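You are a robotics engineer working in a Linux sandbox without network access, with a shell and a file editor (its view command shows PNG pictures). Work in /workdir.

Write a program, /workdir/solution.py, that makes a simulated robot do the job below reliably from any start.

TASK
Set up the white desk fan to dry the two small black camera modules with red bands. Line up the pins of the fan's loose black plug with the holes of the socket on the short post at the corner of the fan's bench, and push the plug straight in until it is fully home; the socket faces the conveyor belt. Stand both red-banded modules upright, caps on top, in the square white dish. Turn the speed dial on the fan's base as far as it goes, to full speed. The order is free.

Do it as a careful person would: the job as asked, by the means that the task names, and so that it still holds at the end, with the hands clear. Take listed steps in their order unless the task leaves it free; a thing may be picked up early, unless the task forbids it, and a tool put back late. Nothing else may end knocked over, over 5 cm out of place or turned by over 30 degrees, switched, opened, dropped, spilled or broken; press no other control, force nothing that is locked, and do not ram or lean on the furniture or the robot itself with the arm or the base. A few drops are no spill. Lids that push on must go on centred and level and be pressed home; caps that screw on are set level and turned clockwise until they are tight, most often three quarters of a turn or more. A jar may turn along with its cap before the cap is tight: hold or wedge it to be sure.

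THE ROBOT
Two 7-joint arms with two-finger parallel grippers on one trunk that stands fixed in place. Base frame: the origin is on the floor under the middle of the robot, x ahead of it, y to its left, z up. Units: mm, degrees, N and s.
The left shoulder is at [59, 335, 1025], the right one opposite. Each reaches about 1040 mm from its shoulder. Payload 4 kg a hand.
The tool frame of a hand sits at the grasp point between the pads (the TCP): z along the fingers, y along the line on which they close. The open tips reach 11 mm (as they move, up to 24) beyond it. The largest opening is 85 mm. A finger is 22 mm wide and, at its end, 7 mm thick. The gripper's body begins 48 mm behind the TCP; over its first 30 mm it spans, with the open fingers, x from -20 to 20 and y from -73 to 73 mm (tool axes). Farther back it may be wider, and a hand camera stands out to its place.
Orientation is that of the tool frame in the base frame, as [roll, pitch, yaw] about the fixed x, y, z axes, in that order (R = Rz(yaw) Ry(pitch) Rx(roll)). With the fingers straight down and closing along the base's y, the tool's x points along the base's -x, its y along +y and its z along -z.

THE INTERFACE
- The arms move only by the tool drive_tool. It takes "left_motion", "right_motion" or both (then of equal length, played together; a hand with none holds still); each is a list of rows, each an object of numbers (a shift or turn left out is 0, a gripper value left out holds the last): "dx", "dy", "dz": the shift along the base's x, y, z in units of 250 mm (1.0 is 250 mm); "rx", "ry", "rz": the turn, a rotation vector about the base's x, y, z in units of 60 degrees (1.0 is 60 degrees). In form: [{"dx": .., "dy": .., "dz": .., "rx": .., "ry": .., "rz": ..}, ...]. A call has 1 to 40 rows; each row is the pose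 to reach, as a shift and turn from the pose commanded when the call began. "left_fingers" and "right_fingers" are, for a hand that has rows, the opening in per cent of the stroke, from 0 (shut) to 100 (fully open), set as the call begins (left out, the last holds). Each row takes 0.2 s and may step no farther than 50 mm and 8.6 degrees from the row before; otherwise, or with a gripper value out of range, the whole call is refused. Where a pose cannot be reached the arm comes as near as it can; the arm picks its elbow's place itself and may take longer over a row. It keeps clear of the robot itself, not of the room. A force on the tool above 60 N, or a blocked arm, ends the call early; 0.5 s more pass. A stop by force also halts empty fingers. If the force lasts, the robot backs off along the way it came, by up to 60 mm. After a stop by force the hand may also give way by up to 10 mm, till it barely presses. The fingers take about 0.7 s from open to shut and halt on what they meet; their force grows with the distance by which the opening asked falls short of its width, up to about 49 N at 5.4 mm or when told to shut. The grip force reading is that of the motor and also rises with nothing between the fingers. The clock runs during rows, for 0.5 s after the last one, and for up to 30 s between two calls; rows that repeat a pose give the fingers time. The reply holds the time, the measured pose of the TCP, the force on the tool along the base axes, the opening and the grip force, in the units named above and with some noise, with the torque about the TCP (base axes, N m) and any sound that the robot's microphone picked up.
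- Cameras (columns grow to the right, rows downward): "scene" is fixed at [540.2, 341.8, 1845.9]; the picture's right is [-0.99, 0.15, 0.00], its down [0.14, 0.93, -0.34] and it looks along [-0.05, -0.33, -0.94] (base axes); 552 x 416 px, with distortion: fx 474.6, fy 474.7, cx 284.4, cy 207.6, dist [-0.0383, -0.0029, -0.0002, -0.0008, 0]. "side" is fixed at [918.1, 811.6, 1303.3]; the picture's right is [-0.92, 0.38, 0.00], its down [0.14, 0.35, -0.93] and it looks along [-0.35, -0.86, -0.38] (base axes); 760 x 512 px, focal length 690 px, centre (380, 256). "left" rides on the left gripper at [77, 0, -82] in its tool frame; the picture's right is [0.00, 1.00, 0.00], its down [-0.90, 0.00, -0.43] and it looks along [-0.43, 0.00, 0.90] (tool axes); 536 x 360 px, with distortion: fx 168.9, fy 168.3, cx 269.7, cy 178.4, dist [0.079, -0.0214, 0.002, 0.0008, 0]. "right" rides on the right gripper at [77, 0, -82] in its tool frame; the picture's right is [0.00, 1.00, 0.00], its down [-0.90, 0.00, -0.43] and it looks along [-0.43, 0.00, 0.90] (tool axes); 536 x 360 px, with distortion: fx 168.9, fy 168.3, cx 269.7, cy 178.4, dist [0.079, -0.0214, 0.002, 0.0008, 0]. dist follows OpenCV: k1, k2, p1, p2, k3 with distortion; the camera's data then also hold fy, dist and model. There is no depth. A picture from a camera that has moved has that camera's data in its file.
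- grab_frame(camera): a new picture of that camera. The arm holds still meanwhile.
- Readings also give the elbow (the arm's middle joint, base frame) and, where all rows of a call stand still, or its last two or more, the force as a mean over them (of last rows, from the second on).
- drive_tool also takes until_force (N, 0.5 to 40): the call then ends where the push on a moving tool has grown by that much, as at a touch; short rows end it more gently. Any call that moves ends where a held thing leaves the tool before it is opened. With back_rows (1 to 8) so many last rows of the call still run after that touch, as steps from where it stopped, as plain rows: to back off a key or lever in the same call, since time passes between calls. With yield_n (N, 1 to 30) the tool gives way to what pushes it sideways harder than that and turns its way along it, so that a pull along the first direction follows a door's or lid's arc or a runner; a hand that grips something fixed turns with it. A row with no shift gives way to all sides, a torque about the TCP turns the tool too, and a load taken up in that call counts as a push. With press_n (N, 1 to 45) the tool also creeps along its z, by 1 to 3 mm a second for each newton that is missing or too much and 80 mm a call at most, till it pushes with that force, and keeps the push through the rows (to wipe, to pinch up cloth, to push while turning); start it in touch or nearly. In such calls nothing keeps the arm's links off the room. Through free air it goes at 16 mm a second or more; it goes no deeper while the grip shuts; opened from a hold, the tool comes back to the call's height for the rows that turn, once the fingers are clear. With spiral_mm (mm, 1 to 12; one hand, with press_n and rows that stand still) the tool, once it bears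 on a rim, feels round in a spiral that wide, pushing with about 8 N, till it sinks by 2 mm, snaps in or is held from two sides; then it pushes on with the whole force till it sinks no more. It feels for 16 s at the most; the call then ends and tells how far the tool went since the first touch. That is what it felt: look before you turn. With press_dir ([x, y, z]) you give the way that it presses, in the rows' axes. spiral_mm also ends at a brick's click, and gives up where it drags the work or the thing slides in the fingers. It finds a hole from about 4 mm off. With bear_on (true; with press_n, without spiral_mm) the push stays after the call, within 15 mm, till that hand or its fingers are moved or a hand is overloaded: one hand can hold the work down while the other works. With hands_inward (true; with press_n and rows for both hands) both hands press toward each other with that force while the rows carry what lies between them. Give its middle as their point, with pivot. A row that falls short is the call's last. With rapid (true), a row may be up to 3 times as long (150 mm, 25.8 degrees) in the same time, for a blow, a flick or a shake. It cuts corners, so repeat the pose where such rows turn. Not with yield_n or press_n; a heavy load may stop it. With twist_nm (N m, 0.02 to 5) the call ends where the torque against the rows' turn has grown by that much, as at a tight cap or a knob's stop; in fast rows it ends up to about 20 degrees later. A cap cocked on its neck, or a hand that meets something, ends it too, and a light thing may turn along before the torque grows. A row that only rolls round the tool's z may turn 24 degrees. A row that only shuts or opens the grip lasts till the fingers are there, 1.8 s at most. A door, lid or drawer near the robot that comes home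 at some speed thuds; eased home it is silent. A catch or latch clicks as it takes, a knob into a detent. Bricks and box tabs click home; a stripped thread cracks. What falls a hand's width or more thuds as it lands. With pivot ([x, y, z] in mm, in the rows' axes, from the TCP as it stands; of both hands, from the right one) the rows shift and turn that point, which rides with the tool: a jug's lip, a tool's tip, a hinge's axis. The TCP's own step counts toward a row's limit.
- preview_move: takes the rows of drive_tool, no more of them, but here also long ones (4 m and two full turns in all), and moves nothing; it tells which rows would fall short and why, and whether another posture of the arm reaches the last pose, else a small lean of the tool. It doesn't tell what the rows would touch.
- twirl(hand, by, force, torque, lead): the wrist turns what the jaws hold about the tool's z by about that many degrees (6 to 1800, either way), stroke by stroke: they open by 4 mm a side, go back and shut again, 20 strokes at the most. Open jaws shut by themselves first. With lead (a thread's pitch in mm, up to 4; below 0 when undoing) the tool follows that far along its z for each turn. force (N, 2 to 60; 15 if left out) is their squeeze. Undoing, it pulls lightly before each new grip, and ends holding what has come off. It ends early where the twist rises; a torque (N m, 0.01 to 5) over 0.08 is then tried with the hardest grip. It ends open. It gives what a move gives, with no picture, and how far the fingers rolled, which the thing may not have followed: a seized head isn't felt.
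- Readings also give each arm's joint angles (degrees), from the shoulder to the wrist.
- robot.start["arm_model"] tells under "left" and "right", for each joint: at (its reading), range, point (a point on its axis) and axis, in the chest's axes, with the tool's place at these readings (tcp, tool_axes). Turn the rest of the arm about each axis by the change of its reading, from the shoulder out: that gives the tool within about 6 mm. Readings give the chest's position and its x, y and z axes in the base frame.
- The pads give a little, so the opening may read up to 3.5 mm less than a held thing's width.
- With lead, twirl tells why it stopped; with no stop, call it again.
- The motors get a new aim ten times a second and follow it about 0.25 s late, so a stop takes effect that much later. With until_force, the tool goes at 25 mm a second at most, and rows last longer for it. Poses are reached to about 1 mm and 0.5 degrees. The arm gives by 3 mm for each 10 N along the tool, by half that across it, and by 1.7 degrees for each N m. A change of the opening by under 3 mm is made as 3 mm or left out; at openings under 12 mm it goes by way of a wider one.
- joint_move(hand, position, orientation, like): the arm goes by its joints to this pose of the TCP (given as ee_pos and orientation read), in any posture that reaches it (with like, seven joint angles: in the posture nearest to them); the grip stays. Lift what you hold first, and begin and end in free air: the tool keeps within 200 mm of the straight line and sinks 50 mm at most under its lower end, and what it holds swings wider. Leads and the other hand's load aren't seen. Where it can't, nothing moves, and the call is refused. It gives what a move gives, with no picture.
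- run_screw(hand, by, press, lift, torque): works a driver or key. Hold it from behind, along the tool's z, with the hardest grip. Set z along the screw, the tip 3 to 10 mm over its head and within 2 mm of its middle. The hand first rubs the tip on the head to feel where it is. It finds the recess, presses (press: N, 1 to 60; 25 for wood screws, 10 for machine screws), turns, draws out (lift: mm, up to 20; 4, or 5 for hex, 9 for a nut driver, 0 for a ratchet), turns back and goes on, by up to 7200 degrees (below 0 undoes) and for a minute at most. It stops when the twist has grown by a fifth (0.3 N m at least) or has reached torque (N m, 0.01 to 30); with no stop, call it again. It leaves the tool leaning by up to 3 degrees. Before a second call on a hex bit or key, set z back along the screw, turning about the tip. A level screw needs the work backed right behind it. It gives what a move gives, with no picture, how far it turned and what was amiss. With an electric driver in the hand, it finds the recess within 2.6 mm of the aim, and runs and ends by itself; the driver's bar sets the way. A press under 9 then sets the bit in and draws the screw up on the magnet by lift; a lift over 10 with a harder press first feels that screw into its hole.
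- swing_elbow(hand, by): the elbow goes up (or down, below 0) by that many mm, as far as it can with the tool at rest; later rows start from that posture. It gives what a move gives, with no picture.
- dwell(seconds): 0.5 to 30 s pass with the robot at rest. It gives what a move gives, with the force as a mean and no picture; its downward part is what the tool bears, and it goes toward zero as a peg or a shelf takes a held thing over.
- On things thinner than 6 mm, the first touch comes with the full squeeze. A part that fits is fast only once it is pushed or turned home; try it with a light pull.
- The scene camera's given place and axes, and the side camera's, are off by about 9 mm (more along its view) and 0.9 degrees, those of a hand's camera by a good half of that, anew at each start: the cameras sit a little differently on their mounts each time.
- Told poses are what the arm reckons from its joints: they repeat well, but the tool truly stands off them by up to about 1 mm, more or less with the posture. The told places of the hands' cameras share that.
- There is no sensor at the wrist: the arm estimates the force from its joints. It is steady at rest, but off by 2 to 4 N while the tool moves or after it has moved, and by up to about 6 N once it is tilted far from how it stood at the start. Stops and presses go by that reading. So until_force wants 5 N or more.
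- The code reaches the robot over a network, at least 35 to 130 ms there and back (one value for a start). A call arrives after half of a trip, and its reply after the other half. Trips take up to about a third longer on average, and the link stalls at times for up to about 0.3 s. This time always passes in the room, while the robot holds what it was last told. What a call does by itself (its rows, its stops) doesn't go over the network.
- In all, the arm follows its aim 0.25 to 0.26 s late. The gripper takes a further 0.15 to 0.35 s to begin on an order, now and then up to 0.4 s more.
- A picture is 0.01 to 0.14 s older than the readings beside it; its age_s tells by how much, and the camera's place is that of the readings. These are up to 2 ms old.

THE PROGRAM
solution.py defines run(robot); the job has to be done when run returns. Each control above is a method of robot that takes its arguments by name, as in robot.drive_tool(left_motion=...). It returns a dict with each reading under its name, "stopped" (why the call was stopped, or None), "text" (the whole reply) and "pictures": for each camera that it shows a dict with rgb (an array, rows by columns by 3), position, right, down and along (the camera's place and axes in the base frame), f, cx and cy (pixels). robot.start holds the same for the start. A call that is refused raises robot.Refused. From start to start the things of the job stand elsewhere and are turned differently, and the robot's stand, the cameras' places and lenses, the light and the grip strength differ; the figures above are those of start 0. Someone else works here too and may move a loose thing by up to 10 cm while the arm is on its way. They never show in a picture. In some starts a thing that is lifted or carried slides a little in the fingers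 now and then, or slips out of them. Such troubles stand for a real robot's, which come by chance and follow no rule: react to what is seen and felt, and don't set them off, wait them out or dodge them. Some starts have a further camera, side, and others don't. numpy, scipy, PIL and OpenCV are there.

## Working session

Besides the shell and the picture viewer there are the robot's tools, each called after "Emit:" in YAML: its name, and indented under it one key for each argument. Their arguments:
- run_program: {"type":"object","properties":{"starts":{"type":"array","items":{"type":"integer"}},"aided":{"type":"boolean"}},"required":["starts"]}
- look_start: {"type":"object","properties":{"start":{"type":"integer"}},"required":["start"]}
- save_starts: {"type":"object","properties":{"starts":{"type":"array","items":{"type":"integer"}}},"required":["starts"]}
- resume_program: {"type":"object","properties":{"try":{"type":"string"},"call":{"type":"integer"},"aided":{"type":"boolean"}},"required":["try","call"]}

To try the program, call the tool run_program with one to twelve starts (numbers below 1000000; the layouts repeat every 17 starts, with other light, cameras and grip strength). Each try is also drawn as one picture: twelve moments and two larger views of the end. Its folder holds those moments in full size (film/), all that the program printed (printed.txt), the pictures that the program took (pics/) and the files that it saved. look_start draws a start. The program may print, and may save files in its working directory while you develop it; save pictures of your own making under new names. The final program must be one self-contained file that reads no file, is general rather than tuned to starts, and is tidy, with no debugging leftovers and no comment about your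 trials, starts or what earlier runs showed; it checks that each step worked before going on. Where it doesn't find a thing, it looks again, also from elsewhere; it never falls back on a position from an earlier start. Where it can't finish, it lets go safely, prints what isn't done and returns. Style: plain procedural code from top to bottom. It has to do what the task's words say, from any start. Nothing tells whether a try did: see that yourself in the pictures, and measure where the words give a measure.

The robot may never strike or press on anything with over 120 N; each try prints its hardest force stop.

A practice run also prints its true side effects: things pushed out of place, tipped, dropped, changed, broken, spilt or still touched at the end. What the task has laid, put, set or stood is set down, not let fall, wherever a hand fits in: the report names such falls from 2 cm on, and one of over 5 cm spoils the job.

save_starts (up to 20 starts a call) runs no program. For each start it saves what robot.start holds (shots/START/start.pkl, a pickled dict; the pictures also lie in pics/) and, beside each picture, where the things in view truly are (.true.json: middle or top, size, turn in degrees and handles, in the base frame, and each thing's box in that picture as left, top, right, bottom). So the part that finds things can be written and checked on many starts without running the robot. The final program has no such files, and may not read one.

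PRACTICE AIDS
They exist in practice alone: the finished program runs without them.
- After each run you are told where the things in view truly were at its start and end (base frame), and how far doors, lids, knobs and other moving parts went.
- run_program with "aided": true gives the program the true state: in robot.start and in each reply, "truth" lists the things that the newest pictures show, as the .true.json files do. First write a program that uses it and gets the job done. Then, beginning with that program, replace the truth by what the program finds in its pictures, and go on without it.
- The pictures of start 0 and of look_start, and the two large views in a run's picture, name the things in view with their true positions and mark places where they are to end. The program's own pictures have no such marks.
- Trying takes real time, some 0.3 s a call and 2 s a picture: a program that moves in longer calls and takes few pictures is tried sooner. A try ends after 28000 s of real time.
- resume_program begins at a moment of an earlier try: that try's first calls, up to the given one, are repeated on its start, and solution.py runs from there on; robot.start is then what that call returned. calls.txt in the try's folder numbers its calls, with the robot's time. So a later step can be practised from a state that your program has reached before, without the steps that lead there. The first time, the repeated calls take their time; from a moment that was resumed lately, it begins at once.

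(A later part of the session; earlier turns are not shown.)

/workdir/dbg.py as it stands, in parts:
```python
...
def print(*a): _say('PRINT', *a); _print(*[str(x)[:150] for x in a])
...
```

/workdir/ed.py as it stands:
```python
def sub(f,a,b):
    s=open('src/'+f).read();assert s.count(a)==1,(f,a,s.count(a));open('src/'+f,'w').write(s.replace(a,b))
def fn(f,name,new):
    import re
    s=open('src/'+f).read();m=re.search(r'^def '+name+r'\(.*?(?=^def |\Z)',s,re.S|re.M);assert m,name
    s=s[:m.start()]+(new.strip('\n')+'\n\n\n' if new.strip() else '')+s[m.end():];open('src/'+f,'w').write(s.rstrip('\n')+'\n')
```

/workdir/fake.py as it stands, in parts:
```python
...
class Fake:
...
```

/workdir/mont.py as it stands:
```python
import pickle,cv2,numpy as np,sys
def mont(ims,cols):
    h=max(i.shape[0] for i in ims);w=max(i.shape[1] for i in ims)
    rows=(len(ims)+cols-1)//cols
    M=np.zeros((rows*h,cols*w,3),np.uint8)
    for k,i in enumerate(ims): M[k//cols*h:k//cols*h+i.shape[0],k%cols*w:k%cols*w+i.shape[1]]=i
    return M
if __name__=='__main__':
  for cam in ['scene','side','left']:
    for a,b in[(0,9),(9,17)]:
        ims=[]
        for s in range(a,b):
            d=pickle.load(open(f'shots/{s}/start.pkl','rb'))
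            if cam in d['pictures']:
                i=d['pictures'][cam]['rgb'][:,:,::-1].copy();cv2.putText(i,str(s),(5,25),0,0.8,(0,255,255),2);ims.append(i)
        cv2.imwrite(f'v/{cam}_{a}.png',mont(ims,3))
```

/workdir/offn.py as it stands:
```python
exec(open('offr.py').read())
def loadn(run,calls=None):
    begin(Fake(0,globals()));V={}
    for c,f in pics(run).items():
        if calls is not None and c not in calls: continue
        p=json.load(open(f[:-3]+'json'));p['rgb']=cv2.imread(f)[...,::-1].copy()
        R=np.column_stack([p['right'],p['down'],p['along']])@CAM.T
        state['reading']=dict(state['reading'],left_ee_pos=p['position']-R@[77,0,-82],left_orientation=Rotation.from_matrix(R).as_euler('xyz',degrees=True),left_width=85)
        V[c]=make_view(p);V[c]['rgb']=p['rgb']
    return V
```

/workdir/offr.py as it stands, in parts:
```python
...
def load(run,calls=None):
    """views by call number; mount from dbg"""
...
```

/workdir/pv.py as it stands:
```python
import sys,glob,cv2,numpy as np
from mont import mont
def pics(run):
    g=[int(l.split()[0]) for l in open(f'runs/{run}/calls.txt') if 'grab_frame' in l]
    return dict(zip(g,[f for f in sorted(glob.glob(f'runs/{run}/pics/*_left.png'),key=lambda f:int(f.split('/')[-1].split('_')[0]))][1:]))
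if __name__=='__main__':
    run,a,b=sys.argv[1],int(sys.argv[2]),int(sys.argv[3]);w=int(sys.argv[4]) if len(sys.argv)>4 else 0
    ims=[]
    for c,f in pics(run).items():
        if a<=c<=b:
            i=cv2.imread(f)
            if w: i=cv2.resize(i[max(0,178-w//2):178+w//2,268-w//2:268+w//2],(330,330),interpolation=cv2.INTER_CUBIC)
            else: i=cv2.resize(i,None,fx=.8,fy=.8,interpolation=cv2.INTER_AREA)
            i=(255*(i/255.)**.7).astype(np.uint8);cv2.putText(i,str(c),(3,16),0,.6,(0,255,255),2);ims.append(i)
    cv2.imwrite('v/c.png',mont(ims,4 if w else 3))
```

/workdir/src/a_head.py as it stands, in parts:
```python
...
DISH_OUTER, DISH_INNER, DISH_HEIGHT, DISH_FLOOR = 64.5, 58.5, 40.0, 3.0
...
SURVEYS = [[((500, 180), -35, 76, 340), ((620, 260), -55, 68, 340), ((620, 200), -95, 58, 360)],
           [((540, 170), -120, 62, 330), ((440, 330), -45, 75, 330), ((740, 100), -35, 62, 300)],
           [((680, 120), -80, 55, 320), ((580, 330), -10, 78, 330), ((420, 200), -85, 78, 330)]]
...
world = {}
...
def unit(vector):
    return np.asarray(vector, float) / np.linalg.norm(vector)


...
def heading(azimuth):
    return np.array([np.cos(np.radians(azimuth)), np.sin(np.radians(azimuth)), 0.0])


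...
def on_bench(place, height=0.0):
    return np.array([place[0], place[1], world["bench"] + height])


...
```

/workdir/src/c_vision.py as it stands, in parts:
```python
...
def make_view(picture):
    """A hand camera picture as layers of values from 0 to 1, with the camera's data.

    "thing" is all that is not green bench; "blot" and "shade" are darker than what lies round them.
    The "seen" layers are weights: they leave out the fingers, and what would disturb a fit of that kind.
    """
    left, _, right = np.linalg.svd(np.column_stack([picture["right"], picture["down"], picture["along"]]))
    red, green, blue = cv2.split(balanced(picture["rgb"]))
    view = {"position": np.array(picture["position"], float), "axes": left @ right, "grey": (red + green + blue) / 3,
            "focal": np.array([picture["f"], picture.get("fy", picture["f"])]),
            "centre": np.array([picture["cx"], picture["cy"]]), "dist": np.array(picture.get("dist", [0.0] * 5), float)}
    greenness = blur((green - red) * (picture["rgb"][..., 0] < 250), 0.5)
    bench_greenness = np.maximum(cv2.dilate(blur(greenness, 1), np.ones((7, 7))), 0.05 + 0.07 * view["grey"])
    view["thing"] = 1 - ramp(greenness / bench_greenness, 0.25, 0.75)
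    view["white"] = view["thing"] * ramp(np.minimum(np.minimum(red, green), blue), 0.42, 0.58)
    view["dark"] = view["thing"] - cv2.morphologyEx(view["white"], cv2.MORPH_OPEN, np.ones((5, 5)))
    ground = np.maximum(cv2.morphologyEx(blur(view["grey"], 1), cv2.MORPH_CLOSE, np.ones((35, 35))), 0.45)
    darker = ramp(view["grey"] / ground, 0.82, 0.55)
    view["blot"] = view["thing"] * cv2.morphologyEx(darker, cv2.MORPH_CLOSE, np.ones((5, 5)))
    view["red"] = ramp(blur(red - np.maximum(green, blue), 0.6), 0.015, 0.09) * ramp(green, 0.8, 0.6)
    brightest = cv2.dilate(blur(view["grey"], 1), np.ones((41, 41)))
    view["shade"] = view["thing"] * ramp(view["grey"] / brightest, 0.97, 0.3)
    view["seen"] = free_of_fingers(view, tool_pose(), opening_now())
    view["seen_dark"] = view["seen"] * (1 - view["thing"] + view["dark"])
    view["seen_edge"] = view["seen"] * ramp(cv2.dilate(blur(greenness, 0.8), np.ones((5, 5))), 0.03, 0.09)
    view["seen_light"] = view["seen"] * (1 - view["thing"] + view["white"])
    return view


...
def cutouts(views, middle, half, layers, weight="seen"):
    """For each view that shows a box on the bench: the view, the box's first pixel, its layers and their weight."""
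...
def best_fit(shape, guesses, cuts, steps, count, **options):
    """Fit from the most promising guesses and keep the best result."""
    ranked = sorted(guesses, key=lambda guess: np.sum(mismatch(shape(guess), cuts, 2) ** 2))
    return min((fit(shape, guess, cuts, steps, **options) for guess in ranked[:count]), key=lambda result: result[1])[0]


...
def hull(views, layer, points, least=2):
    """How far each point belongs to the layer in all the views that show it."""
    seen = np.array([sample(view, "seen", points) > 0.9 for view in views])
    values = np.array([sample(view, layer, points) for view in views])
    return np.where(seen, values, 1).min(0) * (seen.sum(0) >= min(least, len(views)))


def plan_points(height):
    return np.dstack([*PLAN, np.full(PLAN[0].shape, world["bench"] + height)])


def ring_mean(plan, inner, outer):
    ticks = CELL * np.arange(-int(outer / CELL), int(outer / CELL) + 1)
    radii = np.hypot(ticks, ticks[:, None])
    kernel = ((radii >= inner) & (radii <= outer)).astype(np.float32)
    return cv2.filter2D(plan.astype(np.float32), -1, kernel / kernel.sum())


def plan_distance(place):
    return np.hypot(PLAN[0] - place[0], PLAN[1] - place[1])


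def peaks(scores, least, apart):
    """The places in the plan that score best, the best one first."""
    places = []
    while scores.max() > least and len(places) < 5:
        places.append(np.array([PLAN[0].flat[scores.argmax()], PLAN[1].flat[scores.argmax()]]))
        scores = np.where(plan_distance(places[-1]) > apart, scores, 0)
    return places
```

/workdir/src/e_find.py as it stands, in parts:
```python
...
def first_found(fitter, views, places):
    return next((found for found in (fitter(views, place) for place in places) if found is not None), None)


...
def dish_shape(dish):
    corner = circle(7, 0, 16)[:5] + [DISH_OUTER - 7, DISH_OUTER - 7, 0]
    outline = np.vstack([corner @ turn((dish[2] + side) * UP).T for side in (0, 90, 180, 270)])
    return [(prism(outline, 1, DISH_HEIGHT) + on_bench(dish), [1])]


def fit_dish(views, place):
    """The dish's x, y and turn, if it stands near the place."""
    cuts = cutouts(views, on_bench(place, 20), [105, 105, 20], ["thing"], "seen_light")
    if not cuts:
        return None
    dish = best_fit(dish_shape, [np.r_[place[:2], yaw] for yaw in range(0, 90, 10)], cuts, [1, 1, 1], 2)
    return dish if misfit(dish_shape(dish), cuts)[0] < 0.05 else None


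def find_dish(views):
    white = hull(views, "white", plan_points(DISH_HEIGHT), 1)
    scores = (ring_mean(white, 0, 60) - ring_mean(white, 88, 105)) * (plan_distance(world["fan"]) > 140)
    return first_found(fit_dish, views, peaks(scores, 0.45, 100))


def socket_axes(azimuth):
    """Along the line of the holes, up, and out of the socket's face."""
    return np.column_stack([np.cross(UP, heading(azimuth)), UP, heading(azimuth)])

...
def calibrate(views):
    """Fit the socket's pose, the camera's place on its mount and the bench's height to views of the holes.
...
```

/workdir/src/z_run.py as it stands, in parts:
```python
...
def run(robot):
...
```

View /workdir/v/c.png

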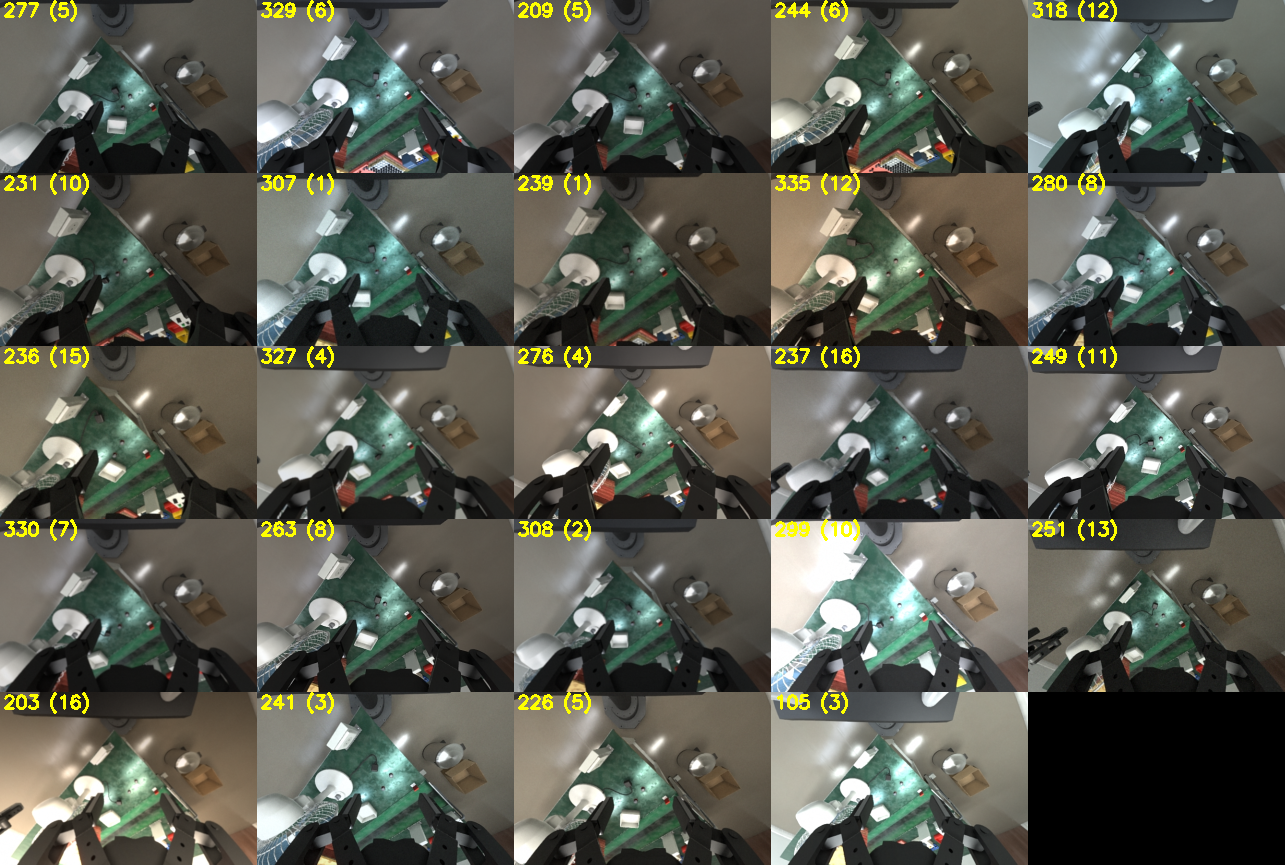

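Emit:
run_program:
  starts: [299,203,354,231,318,335,330,249]

```text
start 299: the program ran to its end; ended at 457 s after 213 calls; force stops 0; side effects: none; picture: runs/045_start299/film.png
truly, at the start (base frame, mm): desk fan plug middle [667.0, 71.0, 781.0], turned 24.0 degrees; socket middle [352.0, -1.0, 845.0], turned 135.0 degrees; red-banded reject module middle [636.0, 141.0, 770.0], turned 135.0 degrees; weighing dish top [907.0, -66.0, 763.0], turned -155.0 degrees; red-banded reject module middle [544.0, 191.0, 770.0], turned 135.0 degrees; desk fan speed dial middle [669.0, -133.0, 807.0], turned to 0.0 degrees (shut 0.0, open 120.0); desk fan vanes middle [643.0, -143.0, 1025.0], turned to -0.0 degrees (shut 0.0, open 180.0); desk fan middle [604.0, -157.0, 959.0], turned 110.0 degrees; round cap middle [544.0, 191.0, 777.0], turned 135.0 degrees; round cap middle [636.0, 141.0, 777.0], turned 135.0 degrees; desk fan cord middle [602.0, -8.0, 767.0]
truly, at the end (base frame, mm): desk fan plug middle [362.0, 8.0, 845.0], turned 135.0 degrees; socket middle [352.0, -1.0, 845.0], turned 135.0 degrees; red-banded reject module middle [901.0, -61.0, 774.0], turned 138.0 degrees; weighing dish top [907.0, -66.0, 763.0], turned -155.0 degrees; red-banded reject module middle [934.0, -77.0, 774.0], turned -135.0 degrees; desk fan speed dial middle [669.0, -133.0, 807.0], turned to 120.0 degrees (shut 0.0, open 120.0); desk fan cord middle [454.0, -37.0, 780.0]; desk fan vanes middle [642.0, -143.0, 1025.0], turned to 323233.9 degrees (shut 0.0, open 180.0)
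truly, parts that move: desk fan speed dial turns from 0 (shut) to 120 (open) degrees: 0 at the start, 0 to 120 on the way, 120 at the end; desk fan vanes turns from 0 (shut) to 180 (open) degrees: -0 at the start, -0 to 323234 on the way, 323234 at the end; belt speed dial turns from 0 (shut) to 180 (open) degrees: 0 at the start, 0 to 0 on the way, 0 at the end; belt main switch turns from 0 (shut) to 90 (open) degrees: 0 at the start, 0 to 0 on the way, 0 at the end; emergency stop knob slides from 0 (shut) to 7 (open) mm: 0 at the start, 0 to 0 on the way, 0 at the end
All done.

start 203: the program ran to its end; ended at 452 s after 220 calls; force stops 0; side effects: none; picture: runs/045_start203/film.png
truly, at the start (base frame, mm): desk fan plug middle [724.0, 64.0, 781.0], turned 7.0 degrees; socket middle [352.0, -1.0, 845.0], turned 135.0 degrees; red-banded reject module middle [636.0, 141.0, 770.0], turned 135.0 degrees; weighing dish top [914.0, -26.0, 763.0], turned 35.0 degrees; red-banded reject module middle [544.0, 191.0, 770.0], turned 135.0 degrees; desk fan speed dial middle [669.0, -133.0, 807.0], turned to 0.0 degrees (shut 0.0, open 120.0); desk fan vanes middle [643.0, -143.0, 1025.0], turned to -0.0 degrees (shut 0.0, open 180.0); desk fan middle [604.0, -157.0, 959.0], turned 110.0 degrees
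truly, at the end (base frame, mm): desk fan plug middle [362.0, 8.0, 845.0], turned 135.0 degrees; socket middle [352.0, -1.0, 845.0], turned 135.0 degrees; red-banded reject module middle [914.0, -47.0, 774.0], turned 155.0 degrees; weighing dish top [914.0, -26.0, 763.0], turned 35.0 degrees; red-banded reject module middle [896.0, -14.0, 774.0], turned 135.0 degrees; desk fan speed dial middle [669.0, -133.0, 807.0], turned to 120.0 degrees (shut 0.0, open 120.0); desk fan vanes middle [642.0, -143.0, 1025.0], turned to 424801.9 degrees (shut 0.0, open 180.0)
truly, parts that move: desk fan speed dial turns from 0 (shut) to 120 (open) degrees: 0 at the start, 0 to 120 on the way, 120 at the end; desk fan vanes turns from 0 (shut) to 180 (open) degrees: -0 at the start, -0 to 424802 on the way, 424802 at the end; belt speed dial turns from 0 (shut) to 180 (open) degrees: 0 at the start, 0 to 0 on the way, 0 at the end; belt main switch turns from 0 (shut) to 90 (open) degrees: 0 at the start, 0 to 0 on the way, 0 at the end; belt stop button slides from 0 (shut) to 4 (open) mm: -0 at the start, -0 to -0 on the way, -0 at the end; emergency stop knob slides from 0 (shut) to 7 (open) mm: 0 at the start, 0 to 0 on the way, 0 at the end
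All done.

start 354: the program ran to its end; ended at 414 s after 200 calls; force stops 0; side effects: none; picture: runs/045_start354/film.png
truly, at the start (base frame, mm): desk fan plug middle [576.0, 137.0, 781.0], turned 42.0 degrees; socket middle [387.0, 34.0, 845.0], turned 135.0 degrees; red-banded reject module middle [672.0, 177.0, 770.0], turned 135.0 degrees; weighing dish top [856.0, 78.0, 763.0], turned -37.0 degrees; red-banded reject module middle [580.0, 226.0, 770.0], turned 135.0 degrees; desk fan speed dial middle [705.0, -98.0, 807.0], turned to 0.0 degrees (shut 0.0, open 120.0); desk fan vanes middle [678.0, -108.0, 1025.0], turned to -0.0 degrees (shut 0.0, open 180.0); desk fan middle [639.0, -122.0, 959.0], turned 110.0 degrees; desk fan cord middle [581.0, 59.0, 791.0]
truly, at the end (base frame, mm): desk fan plug middle [398.0, 44.0, 845.0], turned 134.0 degrees; socket middle [387.0, 34.0, 845.0], turned 135.0 degrees; red-banded reject module middle [845.0, 96.0, 774.0], turned 135.0 degrees; weighing dish top [856.0, 78.0, 763.0], turned -37.0 degrees; red-banded reject module middle [872.0, 67.0, 774.0], turned 136.0 degrees; desk fan speed dial middle [704.0, -97.0, 807.0], turned to 120.0 degrees (shut 0.0, open 120.0)
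truly, parts that move: desk fan speed dial turns from 0 (shut) to 120 (open) degrees: 0 at the start, 0 to 120 on the way, 120 at the end; desk fan vanes turns from 0 (shut) to 180 (open) degrees: -0 at the start, -0 to 339841 on the way, 339841 at the end; belt speed dial turns from 0 (shut) to 180 (open) degrees: 0 at the start, 0 to 0 on the way, 0 at the end; emergency stop knob slides from 0 (shut) to 7 (open) mm: 0 at the start, 0 to 0 on the way, 0 at the end
All done.

start 231: the program ran to its end; ended at 451 s after 215 calls; force stops 0; side effects: none; picture: runs/045_start231/film.png
truly, at the start (base frame, mm): desk fan plug middle [667.0, 71.0, 781.0], turned 24.0 degrees; socket middle [352.0, -1.0, 845.0], turned 135.0 degrees; red-banded reject module middle [636.0, 141.0, 770.0], turned 135.0 degrees; weighing dish top [907.0, -66.0, 763.0], turned -155.0 degrees; red-banded reject module middle [544.0, 191.0, 770.0], turned 135.0 degrees; desk fan speed dial middle [669.0, -133.0, 807.0], turned to 0.0 degrees (shut 0.0, open 120.0); desk fan vanes middle [643.0, -143.0, 1025.0], turned to -0.0 degrees (shut 0.0, open 180.0); desk fan middle [604.0, -157.0, 959.0], turned 110.0 degrees; round cap middle [544.0, 191.0, 777.0], turned 135.0 degrees; desk fan cord middle [602.0, -8.0, 767.0]; round cap middle [636.0, 141.0, 777.0], turned 135.0 degrees
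truly, at the end (base frame, mm): desk fan plug middle [362.0, 8.0, 845.0], turned 136.0 degrees; socket middle [352.0, -1.0, 845.0], turned 135.0 degrees; red-banded reject module middle [913.0, -65.0, 774.0], turned 174.0 degrees; weighing dish top [907.0, -66.0, 763.0], turned -155.0 degrees; red-banded reject module middle [885.0, -53.0, 774.0], turned 150.0 degrees; desk fan speed dial middle [669.0, -133.0, 807.0], turned to 120.0 degrees (shut 0.0, open 120.0); desk fan cord middle [455.0, -37.0, 780.0]; desk fan vanes middle [643.0, -143.0, 1025.0], turned to 325790.6 degrees (shut 0.0, open 180.0)
truly, parts that move: desk fan speed dial turns from 0 (shut) to 120 (open) degrees: 0 at the start, 0 to 120 on the way, 120 at the end; desk fan vanes turns from 0 (shut) to 180 (open) degrees: -0 at the start, -0 to 325791 on the way, 325791 at the end; belt speed dial turns from 0 (shut) to 180 (open) degrees: 0 at the start, 0 to 0 on the way, 0 at the end; belt main switch turns from 0 (shut) to 90 (open) degrees: 0 at the start, 0 to 0 on the way, 0 at the end; belt start button slides from 0 (shut) to 4 (open) mm: -0 at the start, -0 to -0 on the way, -0 at the end; belt stop button slides from 0 (shut) to 4 (open) mm: -0 at the start, -0 to -0 on the way, -0 at the end
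All done.

start 318: the program ran to its end; ended at 522 s after 241 calls; force stops 0; side effects: none; picture: runs/045_start318/film.png
truly, at the start (base frame, mm): desk fan plug middle [429.0, -18.0, 781.0], turned 166.0 degrees; socket middle [352.0, -1.0, 845.0], turned 135.0 degrees; red-banded reject module middle [636.0, 141.0, 770.0], turned 135.0 degrees; weighing dish top [878.0, -26.0, 763.0], turned 143.0 degrees; red-banded reject module middle [544.0, 191.0, 770.0], turned 135.0 degrees; desk fan speed dial middle [669.0, -133.0, 807.0], turned to 0.0 degrees (shut 0.0, open 120.0); desk fan vanes middle [643.0, -143.0, 1025.0], turned to -0.0 degrees (shut 0.0, open 180.0); desk fan middle [604.0, -157.0, 959.0], turned 110.0 degrees; desk fan cord middle [498.0, 22.0, 771.0]; round cap middle [544.0, 191.0, 777.0], turned 135.0 degrees
truly, at the end (base frame, mm): desk fan plug middle [362.0, 8.0, 845.0], turned 134.0 degrees; socket middle [352.0, -1.0, 845.0], turned 135.0 degrees; red-banded reject module middle [868.0, -14.0, 774.0], turned 135.0 degrees; weighing dish top [878.0, -26.0, 763.0], turned 143.0 degrees; red-banded reject module middle [902.0, -35.0, 774.0], turned 155.0 degrees; desk fan speed dial middle [669.0, -133.0, 807.0], turned to 120.0 degrees (shut 0.0, open 120.0); desk fan vanes middle [642.0, -143.0, 1025.0], turned to 320277.3 degrees (shut 0.0, open 180.0); desk fan cord middle [460.0, 2.0, 771.0]
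truly, parts that move: desk fan speed dial turns from 0 (shut) to 120 (open) degrees: 0 at the start, 0 to 120 on the way, 120 at the end; desk fan vanes turns from 0 (shut) to 180 (open) degrees: -0 at the start, -0 to 320277 on the way, 320277 at the end; belt speed dial turns from 0 (shut) to 180 (open) degrees: 0 at the start, 0 to 0 on the way, 0 at the end; belt main switch turns from 0 (shut) to 90 (open) degrees: 0 at the start, 0 to 0 on the way, 0 at the end; emergency stop knob slides from 0 (shut) to 7 (open) mm: 0 at the start, 0 to 0 on the way, 0 at the end
All done.

start 335: the program ran to its end; ended at 644 s after 288 calls; force stops 0; side effects: none; picture: runs/045_start335/film.png
truly, at the start (base frame, mm): desk fan plug middle [429.0, -18.0, 781.0], turned 166.0 degrees; socket middle [352.0, -1.0, 845.0], turned 135.0 degrees; red-banded reject module middle [636.0, 141.0, 770.0], turned 135.0 degrees; weighing dish top [878.0, -26.0, 763.0], turned 143.0 degrees; red-banded reject module middle [544.0, 191.0, 770.0], turned 135.0 degrees; desk fan speed dial middle [669.0, -133.0, 807.0], turned to 0.0 degrees (shut 0.0, open 120.0); desk fan vanes middle [643.0, -143.0, 1025.0], turned to -0.0 degrees (shut 0.0, open 180.0); desk fan middle [604.0, -157.0, 959.0], turned 110.0 degrees; round cap middle [544.0, 191.0, 777.0], turned 135.0 degrees; desk fan cord middle [498.0, 22.0, 771.0]; round cap middle [636.0, 141.0, 777.0], turned 135.0 degrees
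truly, at the end (base frame, mm): desk fan plug middle [363.0, 9.0, 845.0], turned 134.0 degrees; socket middle [352.0, -1.0, 845.0], turned 135.0 degrees; red-banded reject module middle [898.0, -44.0, 774.0], turned 153.0 degrees; weighing dish top [878.0, -26.0, 763.0], turned 143.0 degrees; red-banded reject module middle [865.0, -17.0, 774.0], turned 137.0 degrees; desk fan speed dial middle [669.0, -132.0, 807.0], turned to 120.0 degrees (shut 0.0, open 120.0); desk fan cord middle [460.0, 2.0, 770.0]; desk fan vanes middle [642.0, -142.0, 1025.0], turned to 334602.3 degrees (shut 0.0, open 180.0)
truly, parts that move: desk fan speed dial turns from 0 (shut) to 120 (open) degrees: 0 at the start, 0 to 120 on the way, 120 at the end; desk fan vanes turns from 0 (shut) to 180 (open) degrees: -0 at the start, -0 to 334602 on the way, 334602 at the end; belt speed dial turns from 0 (shut) to 180 (open) degrees: 0 at the start, 0 to 0 on the way, 0 at the end; belt main switch turns from 0 (shut) to 90 (open) degrees: 0 at the start, 0 to 0 on the way, 0 at the end; belt stop button slides from 0 (shut) to 4 (open) mm: -0 at the start, -0 to -0 on the way, -0 at the end; emergency stop knob slides from 0 (shut) to 7 (open) mm: 0 at the start, 0 to 0 on the way, 0 at the end
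stand_modules: the module slipped out of the fingers
All done.

start 330: the program ran to its end; ended at 469 s after 220 calls; force stops 0; side effects: none; picture: runs/045_start330/film.png
truly, at the start (base frame, mm): desk fan plug middle [709.0, 100.0, 780.0], turned 68.0 degrees; socket middle [387.0, 34.0, 845.0], turned 135.0 degrees; red-banded reject module middle [672.0, 177.0, 770.0], turned 135.0 degrees; weighing dish top [990.0, -17.0, 763.0], turned 115.0 degrees; red-banded reject module middle [580.0, 226.0, 770.0], turned 135.0 degrees; desk fan speed dial middle [705.0, -98.0, 807.0], turned to 0.0 degrees (shut 0.0, open 120.0); desk fan vanes middle [678.0, -108.0, 1025.0], turned to -0.0 degrees (shut 0.0, open 180.0); round cap middle [580.0, 226.0, 777.0], turned 135.0 degrees; desk fan middle [639.0, -122.0, 959.0], turned 110.0 degrees; round cap middle [672.0, 177.0, 777.0], turned 135.0 degrees
truly, at the end (base frame, mm): desk fan plug middle [397.0, 44.0, 845.0], turned 135.0 degrees; socket middle [387.0, 34.0, 845.0], turned 135.0 degrees; red-banded reject module middle [974.0, -1.0, 774.0], turned 150.0 degrees; weighing dish top [990.0, -17.0, 763.0], turned 115.0 degrees; red-banded reject module middle [974.0, -39.0, 774.0], turned 150.0 degrees; desk fan speed dial middle [704.0, -98.0, 807.0], turned to 120.0 degrees (shut 0.0, open 120.0); desk fan cord middle [503.0, 36.0, 770.0]
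truly, parts that move: desk fan speed dial turns from 0 (shut) to 120 (open) degrees: 0 at the start, 0 to 120 on the way, 120 at the end; desk fan vanes turns from 0 (shut) to 180 (open) degrees: -0 at the start, -0 to 357081 on the way, 357081 at the end; belt speed dial turns from 0 (shut) to 180 (open) degrees: 0 at the start, 0 to 0 on the way, 0 at the end; belt main switch turns from 0 (shut) to 90 (open) degrees: 0 at the start, 0 to 0 on the way, 0 at the end; belt start button slides from 0 (shut) to 4 (open) mm: -0 at the start, -0 to -0 on the way, -0 at the end; tester hood turns from 0 (shut) to 105 (open) degrees: -0 at the start, -0 to -0 on the way, -0 at the end; belt stop button slides from 0 (shut) to 4 (open) mm: -0 at the start, -0 to -0 on the way, -0 at the end; emergency stop knob slides from 0 (shut) to 7 (open) mm: 0 at the start, 0 to 0 on the way, 0 at the end
All done.

start 249: the program ran to its end; ended at 448 s after 224 calls; force stops 0; side effects: none; picture: runs/045_start249/film.png
truly, at the start (base frame, mm): desk fan plug middle [563.0, 122.0, 781.0], turned 2.0 degrees; socket middle [352.0, -1.0, 845.0], turned 135.0 degrees; red-banded reject module middle [636.0, 141.0, 770.0], turned 135.0 degrees; weighing dish top [784.0, 114.0, 763.0], turned -14.0 degrees; red-banded reject module middle [544.0, 191.0, 770.0], turned 135.0 degrees; desk fan speed dial middle [669.0, -133.0, 807.0], turned to 0.0 degrees (shut 0.0, open 120.0); desk fan vanes middle [643.0, -143.0, 1025.0], turned to -0.0 degrees (shut 0.0, open 180.0); desk fan middle [604.0, -157.0, 959.0], turned 110.0 degrees; desk fan cord middle [537.0, 23.0, 787.0]
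truly, at the end (base frame, mm): desk fan plug middle [362.0, 8.0, 845.0], turned 135.0 degrees; socket middle [352.0, -1.0, 845.0], turned 135.0 degrees; red-banded reject module middle [764.0, 114.0, 774.0], turned 155.0 degrees; weighing dish top [784.0, 114.0, 763.0], turned -14.0 degrees; red-banded reject module middle [802.0, 108.0, 774.0], turned 174.0 degrees; desk fan speed dial middle [669.0, -133.0, 807.0], turned to 120.0 degrees (shut 0.0, open 120.0)
truly, parts that move: desk fan speed dial turns from 0 (shut) to 120 (open) degrees: 0 at the start, 0 to 120 on the way, 120 at the end; desk fan vanes turns from 0 (shut) to 180 (open) degrees: -0 at the start, -0 to 319183 on the way, 319183 at the end; belt speed dial turns from 0 (shut) to 180 (open) degrees: 0 at the start, 0 to 0 on the way, 0 at the end; belt main switch turns from 0 (shut) to 90 (open) degrees: 0 at the start, 0 to 0 on the way, 0 at the end; belt stop button slides from 0 (shut) to 4 (open) mm: -0 at the start, -0 to -0 on the way, -0 at the end; emergency stop knob slides from 0 (shut) to 7 (open) mm: 0 at the start, 0 to 0 on the way, 0 at the end; tester hood turns from 0 (shut) to 105 (open) degrees: -0 at the start, -0 to -0 on the way, -0 at the end
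All done.
```

```bash
cd /workdir && grep -l _REPLAY *.py; cat $(grep -l _REPLAY *.py | grep -v "dbg.py\|solution.py" | head -1)
```

```text
dbg.py
fresh.py
solution.py
x_fresh.py
"""fresh.py run -> x_fresh.py: lets the whole program start afresh from a resumed moment of that run."""
import pickle,sys,base64,zlib
st,_=pickle.load(open(f'runs/{sys.argv[1]}/log.pkl','rb'));st.pop('truth',None)
blob=base64.b64encode(zlib.compress(pickle.dumps(st))).decode()
open('x_fresh.py','w').write(f'''

_REPLAY = True
_begin = begin
def begin(robot):
    import pickle,zlib,base64
    now, robot.start = robot.start, pickle.loads(zlib.decompress(base64.b64decode("{blob}")))
    global drive
    real, drive = drive, lambda *a, **k: None
    _begin(robot); drive = real
    command("dwell", seconds=0.5)
''')
```

```bash
cd /workdir && cat > replay.py <<'E'
import pickle,sys,glob,inspect,collections
for f in sorted(glob.glob('src/[a-k]_*.py'))+['src/z_run.py']: exec(compile(open(f).read(),f,'exec'))
from pv import pics
class Out(BaseException):pass
class Replay:
    class Refused(Exception):pass
    def __init__(s,run):
        s.start,s.L=pickle.load(open(f'runs/{run}/log.pkl','rb'));s.i=0;s.P=list(pics(run).values())
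    def __getattr__(s,n):
        def f(**k):
            if s.i>=len(s.L) or s.L[s.i][0]!=n: raise Out(s.i)
            o=s.L[s.i][2];s.i+=1
            if isinstance(o,str): raise s.Refused(o)
            if n=='grab_frame': o['pictures']['left']['rgb']=cv2.imread(s.P.pop(0))[...,::-1].copy()
            return o
        return f
M=collections.defaultdict(list);_mis=misfit
def misfit(parts,cuts):
    m=_mis(parts,cuts);fr=inspect.stack(0);name=fr[1].function;L=fr[1].frame.f_locals
    if name=='fit_module':
        name+=('_dish' if L['layer']=='blot' else '')+f"_{L['tolerance']}"+('' if any(f.function=='fit_modules' for f in fr) else '_survey');v=m@[1,.33]
    else: v=m[0]
    if name=='still_there': name+='_'+fr[2].frame.f_locals['name']
    M[name].append(round(float(v),2));return m
for r in sys.argv[1:]:
    M.clear()
    try: run(Replay(r))
    except Out as e: print('diverged',e)
    print(r,{k:sorted(v)[-4:] for k,v in M.items() if 'survey' not in k and '_2' not in k})
E
python replay.py 045_start{299,203,354,231} > o0.txt 2>&1 & python replay.py 045_start{318,335,330,249} > o1.txt 2>&1; wait; cat o0.txt o1.txt | grep -v "All done"
```

```text
045_start299 {'fit_fan': [0.08, 0.08, 0.09, 0.23], 'fit_knob': [0.06, 0.06, 0.07, 0.08], 'fit_dish': [0.01, 0.04, 0.04, 0.04], 'fit_module_1': [0.23, 0.24], 'still_there_module': [0.14, 0.16], 'fit_module_dish_1': [0.22, 0.22, 0.23, 0.25], 'fit_plug': [0.05, 0.05], 'still_there_plug': [0.09]}
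045_start203 {'fit_fan': [0.14, 0.19, 0.21, 0.22], 'fit_knob': [0.03, 0.03, 0.04, 0.04], 'fit_dish': [0.02, 0.02, 0.03, 0.09], 'fit_module_1': [0.28, 0.28], 'still_there_module': [0.06, 0.1], 'fit_module_dish_1': [0.17, 0.2, 0.2, 0.2], 'fit_plug': [0.03, 0.03], 'still_there_plug': [0.04]}
045_start354 {'fit_fan': [0.05, 0.06, 0.08, 0.31], 'fit_knob': [0.05, 0.05, 0.06, 0.06], 'fit_dish': [0.01, 0.02, 0.02, 0.02], 'fit_module_1': [0.2, 0.21], 'still_there_module': [0.11, 0.15], 'fit_module_dish_1': [0.21, 0.23, 0.23, 0.24], 'fit_plug': [0.06, 0.08], 'still_there_plug': [0.04]}
045_start231 {'fit_fan': [0.08, 0.1, 0.12, 0.2], 'fit_knob': [0.03, 0.04, 0.04, 0.05], 'fit_dish': [0.02, 0.02, 0.07, 0.1], 'fit_module_1': [0.22, 0.23], 'still_there_module': [0.07, 0.13], 'fit_module_dish_1': [0.18, 0.18, 0.21, 0.21], 'fit_plug': [0.02, 0.03], 'still_there_plug': [0.04]}
045_start318 {'fit_fan': [0.07, 0.07, 0.07, 0.24], 'fit_knob': [0.03, 0.03, 0.03, 0.04], 'fit_dish': [0.01, 0.02, 0.03, 0.04], 'fit_module_1': [0.21, 0.21], 'still_there_module': [0.04, 0.06], 'fit_module_dish_1': [0.13, 0.14, 0.15, 0.15], 'fit_plug': [0.03, 0.04, 0.04, 0.04], 'still_there_plug': [0.03, 0.03]}
stand_modules: the module slipped out of the fingers
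045_start335 {'fit_fan': [0.09, 0.1, 0.1, 0.22], 'fit_knob': [0.04, 0.04, 0.05, 0.05], 'fit_dish': [0.03, 0.04, 0.04, 0.1], 'fit_module_1': [0.19, 0.2, 0.23, 0.23], 'still_there_module': [0.03, 0.05, 0.06], 'fit_module_dish_1': [0.19, 0.2, 0.21, 0.21], 'fit_plug': [0.04, 0.04, 0.08, 0.09], 'still_there_plug': [0.05, 0.05]}
045_start330 {'fit_fan': [0.07, 0.07, 0.07, 0.32], 'fit_knob': [0.03, 0.04, 0.04, 0.06], 'fit_dish': [0.01, 0.01, 0.01, 0.01], 'fit_module_1': [0.23, 0.24], 'still_there_module': [0.1, 0.1], 'fit_module_dish_1': [0.16, 0.16, 0.17, 0.17], 'fit_plug': [0.03, 0.04], 'still_there_plug': [0.04]}
045_start249 {'fit_fan': [0.05, 0.06, 0.06, 0.07], 'fit_knob': [0.02, 0.04, 0.05, 0.05], 'fit_dish': [0.01, 0.01, 0.01, 0.09], 'fit_module_1': [0.16, 0.21], 'still_there_module': [0.1, 0.11], 'fit_module_dish_1': [0.13, 0.13, 0.14, 0.16], 'fit_plug': [0.04, 0.04], 'still_there_plug': [0.04]}
```

```bash
cd /workdir && python - <<'E'
s=open('replay.py').read()
s=s.replace("    M[name].append(round(float(v),2));return m","""    if name in('fit_fan','fit_dish'):
        got=L['fan' if name=='fit_fan' else 'dish'];e=np.linalg.norm(got[:2]-TR[name])
        top=[f.function for f in fr if f.function in('locate_fan','locate_dial','look_over_bench','look_into_dish','dish_still_there')][0]
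        name+=('_'+top if e<15 else '_false')
    M[name].append(round(float(v),2));return m""")
s=s.replace("    M.clear()\n","""    M.clear();from fake import Fake;T=Fake(int(r.split('start')[1])%17,globals()).start['truth']
    so=np.array([t for t in T if t['name']=='socket'][0]['centre']);TR={'fit_fan':so[:2]+[317.5,-132]-64.5*heading(20)[:2],'fit_dish':np.array([t for t in T if t['name']=='weighing dish' and 'top' in t][0]['top'][:2])}
""")
s=s.replace("print(r,{k:sorted(v)[-4:] for k,v in M.items() if 'survey' not in k and '_2' not in k})","print(r,{k[4:]:(min(v) if 'false' in k else sorted(v)[-2:]) for k,v in sorted(M.items()) if k[:7] in ('fit_fan','fit_dis')})")
open('replay2.py','w').write(s)
E
python replay2.py 045_start{299,203,354,231} 027_start{37,39,40,42,43,44} > o0.txt 2>&1 & python replay2.py 045_start{318,335,330,249} 027_start{45,47,48,49,58,64} > o1.txt 2>&1; wait; cat o0.txt o1.txt | grep -v "All done" | sed "s/'//g"
```

```text
045_start299 {dish_dish_still_there: [0.0, 0.0], dish_look_into_dish: [0.01, 0.01], dish_look_over_bench: [0.04, 0.04], fan_false: 0.23, fan_locate_dial: [0.04, 0.04], fan_locate_fan: [0.09], fan_look_over_bench: [0.08, 0.08]}
045_start203 {dish_dish_still_there: [0.01, 0.01], dish_false: 0.09, dish_look_into_dish: [0.01, 0.01], dish_look_over_bench: [0.02, 0.03], fan_locate_dial: [0.03, 0.04], fan_locate_fan: [0.06], fan_look_over_bench: [0.21, 0.22]}
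045_start354 {dish_dish_still_there: [0.0, 0.0], dish_look_into_dish: [0.01, 0.01], dish_look_over_bench: [0.02, 0.02], fan_false: 0.31, fan_locate_dial: [0.03, 0.03], fan_locate_fan: [0.08], fan_look_over_bench: [0.05, 0.06]}
045_start231 {dish_dish_still_there: [0.01, 0.01], dish_false: 0.07, dish_look_into_dish: [0.02, 0.02], dish_look_over_bench: [0.02, 0.02], fan_false: 0.12, fan_locate_dial: [0.07, 0.07], fan_look_over_bench: [0.08, 0.1]}
diverged 38
027_start37 {dish_look_over_bench: [0.02], fan_locate_dial: [0.06], fan_locate_fan: [0.08], fan_look_over_bench: [0.08]}
diverged 36
027_start39 {dish_look_over_bench: [0.01], fan_locate_dial: [0.04], fan_locate_fan: [0.04], fan_look_over_bench: [0.06]}
diverged 39
027_start40 {dish_look_over_bench: [0.02], fan_false: 0.1, fan_locate_dial: [0.07], fan_look_over_bench: [0.09]}
diverged 36
027_start42 {dish_look_over_bench: [0.01], fan_false: 0.32, fan_locate_dial: [0.04], fan_locate_fan: [0.03], fan_look_over_bench: [0.06]}
diverged 38
027_start43 {dish_look_over_bench: [0.01], fan_false: 0.29, fan_locate_dial: [0.06], fan_locate_fan: [0.09], fan_look_over_bench: [0.09]}
diverged 41
027_start44 {dish_look_over_bench: [0.01], fan_locate_dial: [0.05], fan_locate_fan: [0.04], fan_look_over_bench: [0.07]}
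045_start318 {dish_dish_still_there: [0.0, 0.01], dish_look_into_dish: [0.01, 0.01], dish_look_over_bench: [0.03, 0.04], fan_false: 0.24, fan_locate_dial: [0.04, 0.05], fan_locate_fan: [0.07], fan_look_over_bench: [0.07, 0.07]}
stand_modules: the module slipped out of the fingers
045_start335 {dish_dish_still_there: [0.01, 0.01], dish_false: 0.1, dish_look_into_dish: [0.01, 0.01], dish_look_over_bench: [0.04, 0.04], fan_false: 0.22, fan_locate_dial: [0.04, 0.05], fan_locate_fan: [0.08], fan_look_over_bench: [0.1, 0.1]}
045_start330 {dish_dish_still_there: [0.01, 0.01], dish_look_into_dish: [0.01, 0.01], dish_look_over_bench: [0.01, 0.01], fan_false: 0.32, fan_locate_dial: [0.05, 0.05], fan_locate_fan: [0.04], fan_look_over_bench: [0.07, 0.07]}
045_start249 {dish_dish_still_there: [0.0, 0.01], dish_false: 0.09, dish_look_into_dish: [0.01, 0.01], dish_look_over_bench: [0.01, 0.01], fan_locate_dial: [0.04, 0.05], fan_locate_fan: [0.04], fan_look_over_bench: [0.06, 0.07]}
diverged 38
027_start45 {dish_look_over_bench: [0.01], fan_locate_dial: [0.05], fan_locate_fan: [0.05], fan_look_over_bench: [0.1]}
diverged 34
027_start47 {dish_look_over_bench: [0.01], fan_false: 0.07, fan_locate_dial: [0.04], fan_look_over_bench: [0.06]}
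diverged 37
027_start48 {dish_look_over_bench: [0.02], fan_locate_dial: [0.04], fan_locate_fan: [0.04], fan_look_over_bench: [0.06]}
diverged 36
027_start49 {dish_look_over_bench: [0.02], fan_false: 0.31, fan_locate_dial: [0.03], fan_locate_fan: [0.04], fan_look_over_bench: [0.04]}
diverged 36
027_start58 {dish_look_over_bench: [0.01], fan_locate_dial: [0.05], fan_locate_fan: [0.06], fan_look_over_bench: [0.08]}
diverged 37
027_start64 {dish_look_over_bench: [0.01], fan_locate_dial: [0.03], fan_locate_fan: [0.05], fan_look_over_bench: [0.05]}
```

```bash
cd /workdir && cat > t4.py <<'E'
exec(open('offn.py').read())
import os
runs=[r for r in sorted(os.listdir('runs')) if r[:3] in ('027','036','045')][int(sys.argv[1])::2]
for run in runs:
    s=int(run.split('start')[1]);T=Fake(s%17,globals()).start['truth']
    so=np.array([t for t in T if t['name']=='socket'][0]['centre']);d=so[:2]+[317.5,-132];di=np.array([t for t in T if t['name']=='weighing dish' and 'top' in t][0]['top'][:2])
    P=pics(run);C=list(P);J={c:json.load(open(f[:-3]+'json')) for c,f in P.items()}
    def aims(c,p):
        v=p-J[c]['position'];return np.linalg.norm(v),unit(v)@J[c]['along']
    sock=[c for c in C[:14] if aims(c,so)[0]<300 and aims(c,so)[1]>.97]
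    S=[C[i:i+3] for i in range(len(C)-3) if all(aims(C[i+k],np.r_[SURVEYS[0][k][0],760])[1]>.995 for k in range(3))][:2]
    V=loadn(run,sock+sum(S,[]));world['fan']=d-64.5*heading(20)[:2];calibrate([V[c] for c in sock]);out=[]
    for g in S:
        views=[V[c] for c in g]
        white = hull(views, "white", plan_points(DISH_HEIGHT), 1)
        scores = (ring_mean(white, 0, 60) - ring_mean(white, 88, 105)) * (plan_distance(world["fan"]) > 140)
        for place in peaks(scores,.45,100):
            cuts = cutouts(views, on_bench(place, 20), [105, 105, 20], ["thing"], "seen_light")
            if not cuts: continue
            dish = best_fit(dish_shape, [np.r_[place[:2], yaw] for yaw in range(0, 90, 10)], cuts, [1, 1, 1], 2)
            m=misfit(dish_shape(dish), cuts)[0];ok=np.linalg.norm(dish[:2]-di)<15
            sc=scores.flat[plan_distance(place).argmin()]
            if ok: out.append(f"T{m:.3f}/s{sc:.2f}/n{len(cuts)}")
            elif m<.13: out.append(f"F{m:.3f}/s{sc:.2f}/n{len(cuts)}@{(dish[:2]-so[:2]).round().astype(int).tolist()}")
        out.append('|')
    print(s,s%17,*out)
E
python t4.py 0 > o0.txt 2>&1 & python t4.py 1 > o1.txt 2>&1; wait; cat o0.txt o1.txt | sort -k2 -n
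```

```text
102 0 T0.017/s0.96/n3 F0.119/s0.75/n3@[-37, -93] | T0.019/s0.87/n3 F0.117/s0.74/n3@[-37, -94] |
103 1 T0.009/s0.97/n3 F0.090/s0.80/n3@[-40, -93] | T0.009/s0.97/n3 F0.089/s0.78/n3@[-39, -94] F0.088/s0.49/n3@[-72, -137] |
104 2 T0.008/s0.97/n3 F0.122/s0.69/n3@[-24, -102] | T0.010/s0.70/n3 F0.127/s0.69/n3@[-24, -100] |
105 3 T0.025/s0.95/n3 F0.090/s0.52/n3@[285, -442] | T0.035/s0.86/n3 F0.082/s0.53/n3@[285, -442] |
37 3 T0.020/s0.96/n3 F0.096/s0.69/n3@[-39, -104] | T0.022/s0.71/n3 F0.115/s0.66/n3@[-34, -110] |
106 4 T0.016/s0.95/n3 F0.118/s0.76/n3@[-33, -69] | F0.115/s0.76/n3@[-35, -72] T0.016/s0.74/n3 |
107 5 T0.019/s0.97/n3 F0.128/s0.70/n3@[-24, -98] | T0.020/s0.74/n3 |
39 5 T0.010/s0.96/n3 | T0.010/s0.75/n3 |
108 6 T0.011/s0.89/n3 F0.083/s0.81/n3@[-40, -85] F0.077/s0.76/n3@[-75, -133] | F0.082/s0.82/n3@[-39, -84] T0.012/s0.77/n3 F0.080/s0.75/n3@[-75, -134] |
40 6 T0.018/s0.92/n3 F0.106/s0.69/n3@[-33, -106] F0.093/s0.60/n3@[-73, -148] | T0.018/s0.72/n3 F0.110/s0.70/n3@[-33, -107] F0.097/s0.61/n3@[-74, -150] |
109 7 T0.011/s0.92/n3 F0.114/s0.72/n3@[-40, -98] | T0.012/s0.79/n3 F0.122/s0.74/n3@[-41, -97] |
330 7 T0.012/s0.93/n3 F0.120/s0.72/n3@[-39, -98] | T0.012/s0.78/n3 F0.126/s0.71/n3@[-37, -99] |
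58 7 T0.009/s0.92/n3 F0.093/s0.74/n3@[-43, -93] | T0.008/s0.78/n3 F0.090/s0.74/n3@[-43, -93] |
110 8 T0.011/s0.98/n3 F0.094/s0.79/n3@[-40, -80] | F0.096/s0.80/n3@[-41, -92] T0.012/s0.71/n3 |
42 8 T0.011/s0.97/n3 F0.088/s0.78/n3@[-41, -88] | F0.104/s0.81/n3@[-40, -95] T0.013/s0.75/n3 |
111 9 T0.012/s0.98/n3 F0.129/s0.72/n3@[-38, -81] | T0.013/s0.78/n3 |
43 9 T0.013/s0.95/n3 F0.079/s0.76/n3@[-45, -76] | F0.078/s0.77/n3@[-45, -74] T0.009/s0.70/n3 |
231 10 T0.020/s0.88/n3 F0.067/s0.88/n3@[-75, -140] F0.066/s0.78/n3@[-39, -90] | F0.067/s0.89/n3@[-76, -141] T0.021/s0.77/n3 F0.066/s0.75/n3@[-39, -88] |
299 10 T0.039/s0.91/n3 F0.083/s0.53/n3@[289, -441] | T0.040/s0.73/n3 F0.083/s0.53/n3@[291, -442] F0.095/s0.51/n3@[21, 322] |
44 10 T0.012/s0.93/n3 F0.077/s0.77/n3@[-38, -92] F0.084/s0.72/n3@[-76, -146] | F0.077/s0.78/n3@[-39, -93] F0.090/s0.71/n3@[-76, -148] T0.013/s0.70/n3 |
249 11 T0.011/s0.98/n3 F0.097/s0.80/n3@[-37, -86] F0.090/s0.50/n3@[-70, -141] | F0.091/s0.78/n3@[-36, -90] T0.012/s0.74/n3 F0.087/s0.49/n3@[-71, -143] |
45 11 T0.009/s0.97/n3 F0.076/s0.75/n3@[-39, -93] F0.073/s0.61/n3@[-73, -140] | F0.079/s0.76/n3@[-39, -91] T0.011/s0.71/n3 F0.073/s0.55/n3@[-73, -139] |
318 12 T0.023/s0.94/n3 F0.087/s0.54/n3@[281, -442] | T0.026/s0.69/n3 F0.087/s0.53/n3@[279, -440] |
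335 12 T0.034/s0.96/n3 F0.115/s0.72/n3@[-37, -105] | T0.034/s0.95/n3 F0.126/s0.67/n3@[-35, -109] |
47 13 T0.011/s0.83/n3 F0.124/s0.72/n3@[-36, -98] | T0.011/s0.75/n3 F0.121/s0.72/n3@[-34, -97] |
64 13 T0.012/s0.82/n3 F0.124/s0.77/n3@[-38, -81] | T0.013/s0.70/n3 |
354 14 T0.022/s0.94/n3 | T0.021/s0.78/n3 |
48 14 T0.018/s0.97/n3 | T0.016/s0.88/n3 |
100 15 T0.013/s0.96/n3 F0.053/s0.67/n2@[660, 573] F0.117/s0.64/n3@[-28, -119] | T0.015/s0.72/n3 F0.059/s0.66/n2@[657, 574] F0.120/s0.65/n3@[-28, -120] |
49 15 T0.016/s0.96/n3 F0.103/s0.55/n2@[647, 577] | T0.014/s0.75/n3 F0.084/s0.53/n2@[650, 576] |
101 16 T0.014/s0.93/n3 F0.105/s0.51/n3@[289, -444] | T0.015/s0.69/n3 F0.105/s0.51/n3@[285, -442] |
203 16 T0.020/s0.81/n3 F0.065/s0.51/n2@[881, 429] F0.115/s0.50/n3@[-40, -78] | F0.095/s0.57/n3@[-40, -79] T0.027/s0.48/n3 F0.070/s0.46/n2@[880, 427] |
```

```bash
cd /workdir && python - <<'E'
from ed import sub, fn
fn('e_find.py','find_dish','''
def find_dish(views):
    """It is looked for on the fan's bench, which lies before the socket; the white post is no dish."""
    points, (holes, axes), from_fan = plan_points(DISH_HEIGHT), world["socket"], plan_distance(world["fan"])
    white = hull(views, "white", points, 1)
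    possible = (from_fan > 140) & (from_fan < 560) & ((points - holes) @ axes[:, 2] > 0)
    scores = (ring_mean(white, 0, 60) - ring_mean(white, 88, 105)) * possible
    return first_found(fit_dish, views, peaks(scores, 0.35, 100))
''')
sub('e_find.py','misfit(dish_shape(dish), cuts)[0] < 0.05','misfit(dish_shape(dish), cuts)[0] < 0.065')
s=open('t4.py').read()
s=s.replace('* (plan_distance(world["fan"]) > 140)','* (plan_distance(world["fan"]) > 140)*(plan_distance(world["fan"]) <560)*((plan_points(40)-world["socket"][0])@world["socket"][1][:,2]>0)').replace('peaks(scores,.45,100)','peaks(scores,.35,100)').replace('m<.13','m<.2').replace("print(s,s%17,*out)","print(s,s%17,*out) if any(o[0]=='F' for o in out) or sum(o[0]=='T' for o in out)!=2 else 0")
open('t4.py','w').write(s)
E
python t4.py 0 > o0.txt 2>&1 & python t4.py 1 > o1.txt 2>&1; wait; cat o0.txt o1.txt | sort -k2 -n
```

```text
299 10 T0.039/s0.91/n3 F0.130/s0.38/n3@[31, 307] | T0.040/s0.73/n3 F0.095/s0.51/n3@[21, 322] |
64 13 T0.012/s0.82/n3 | T0.013/s0.70/n3 T0.013/s0.38/n3 |
```

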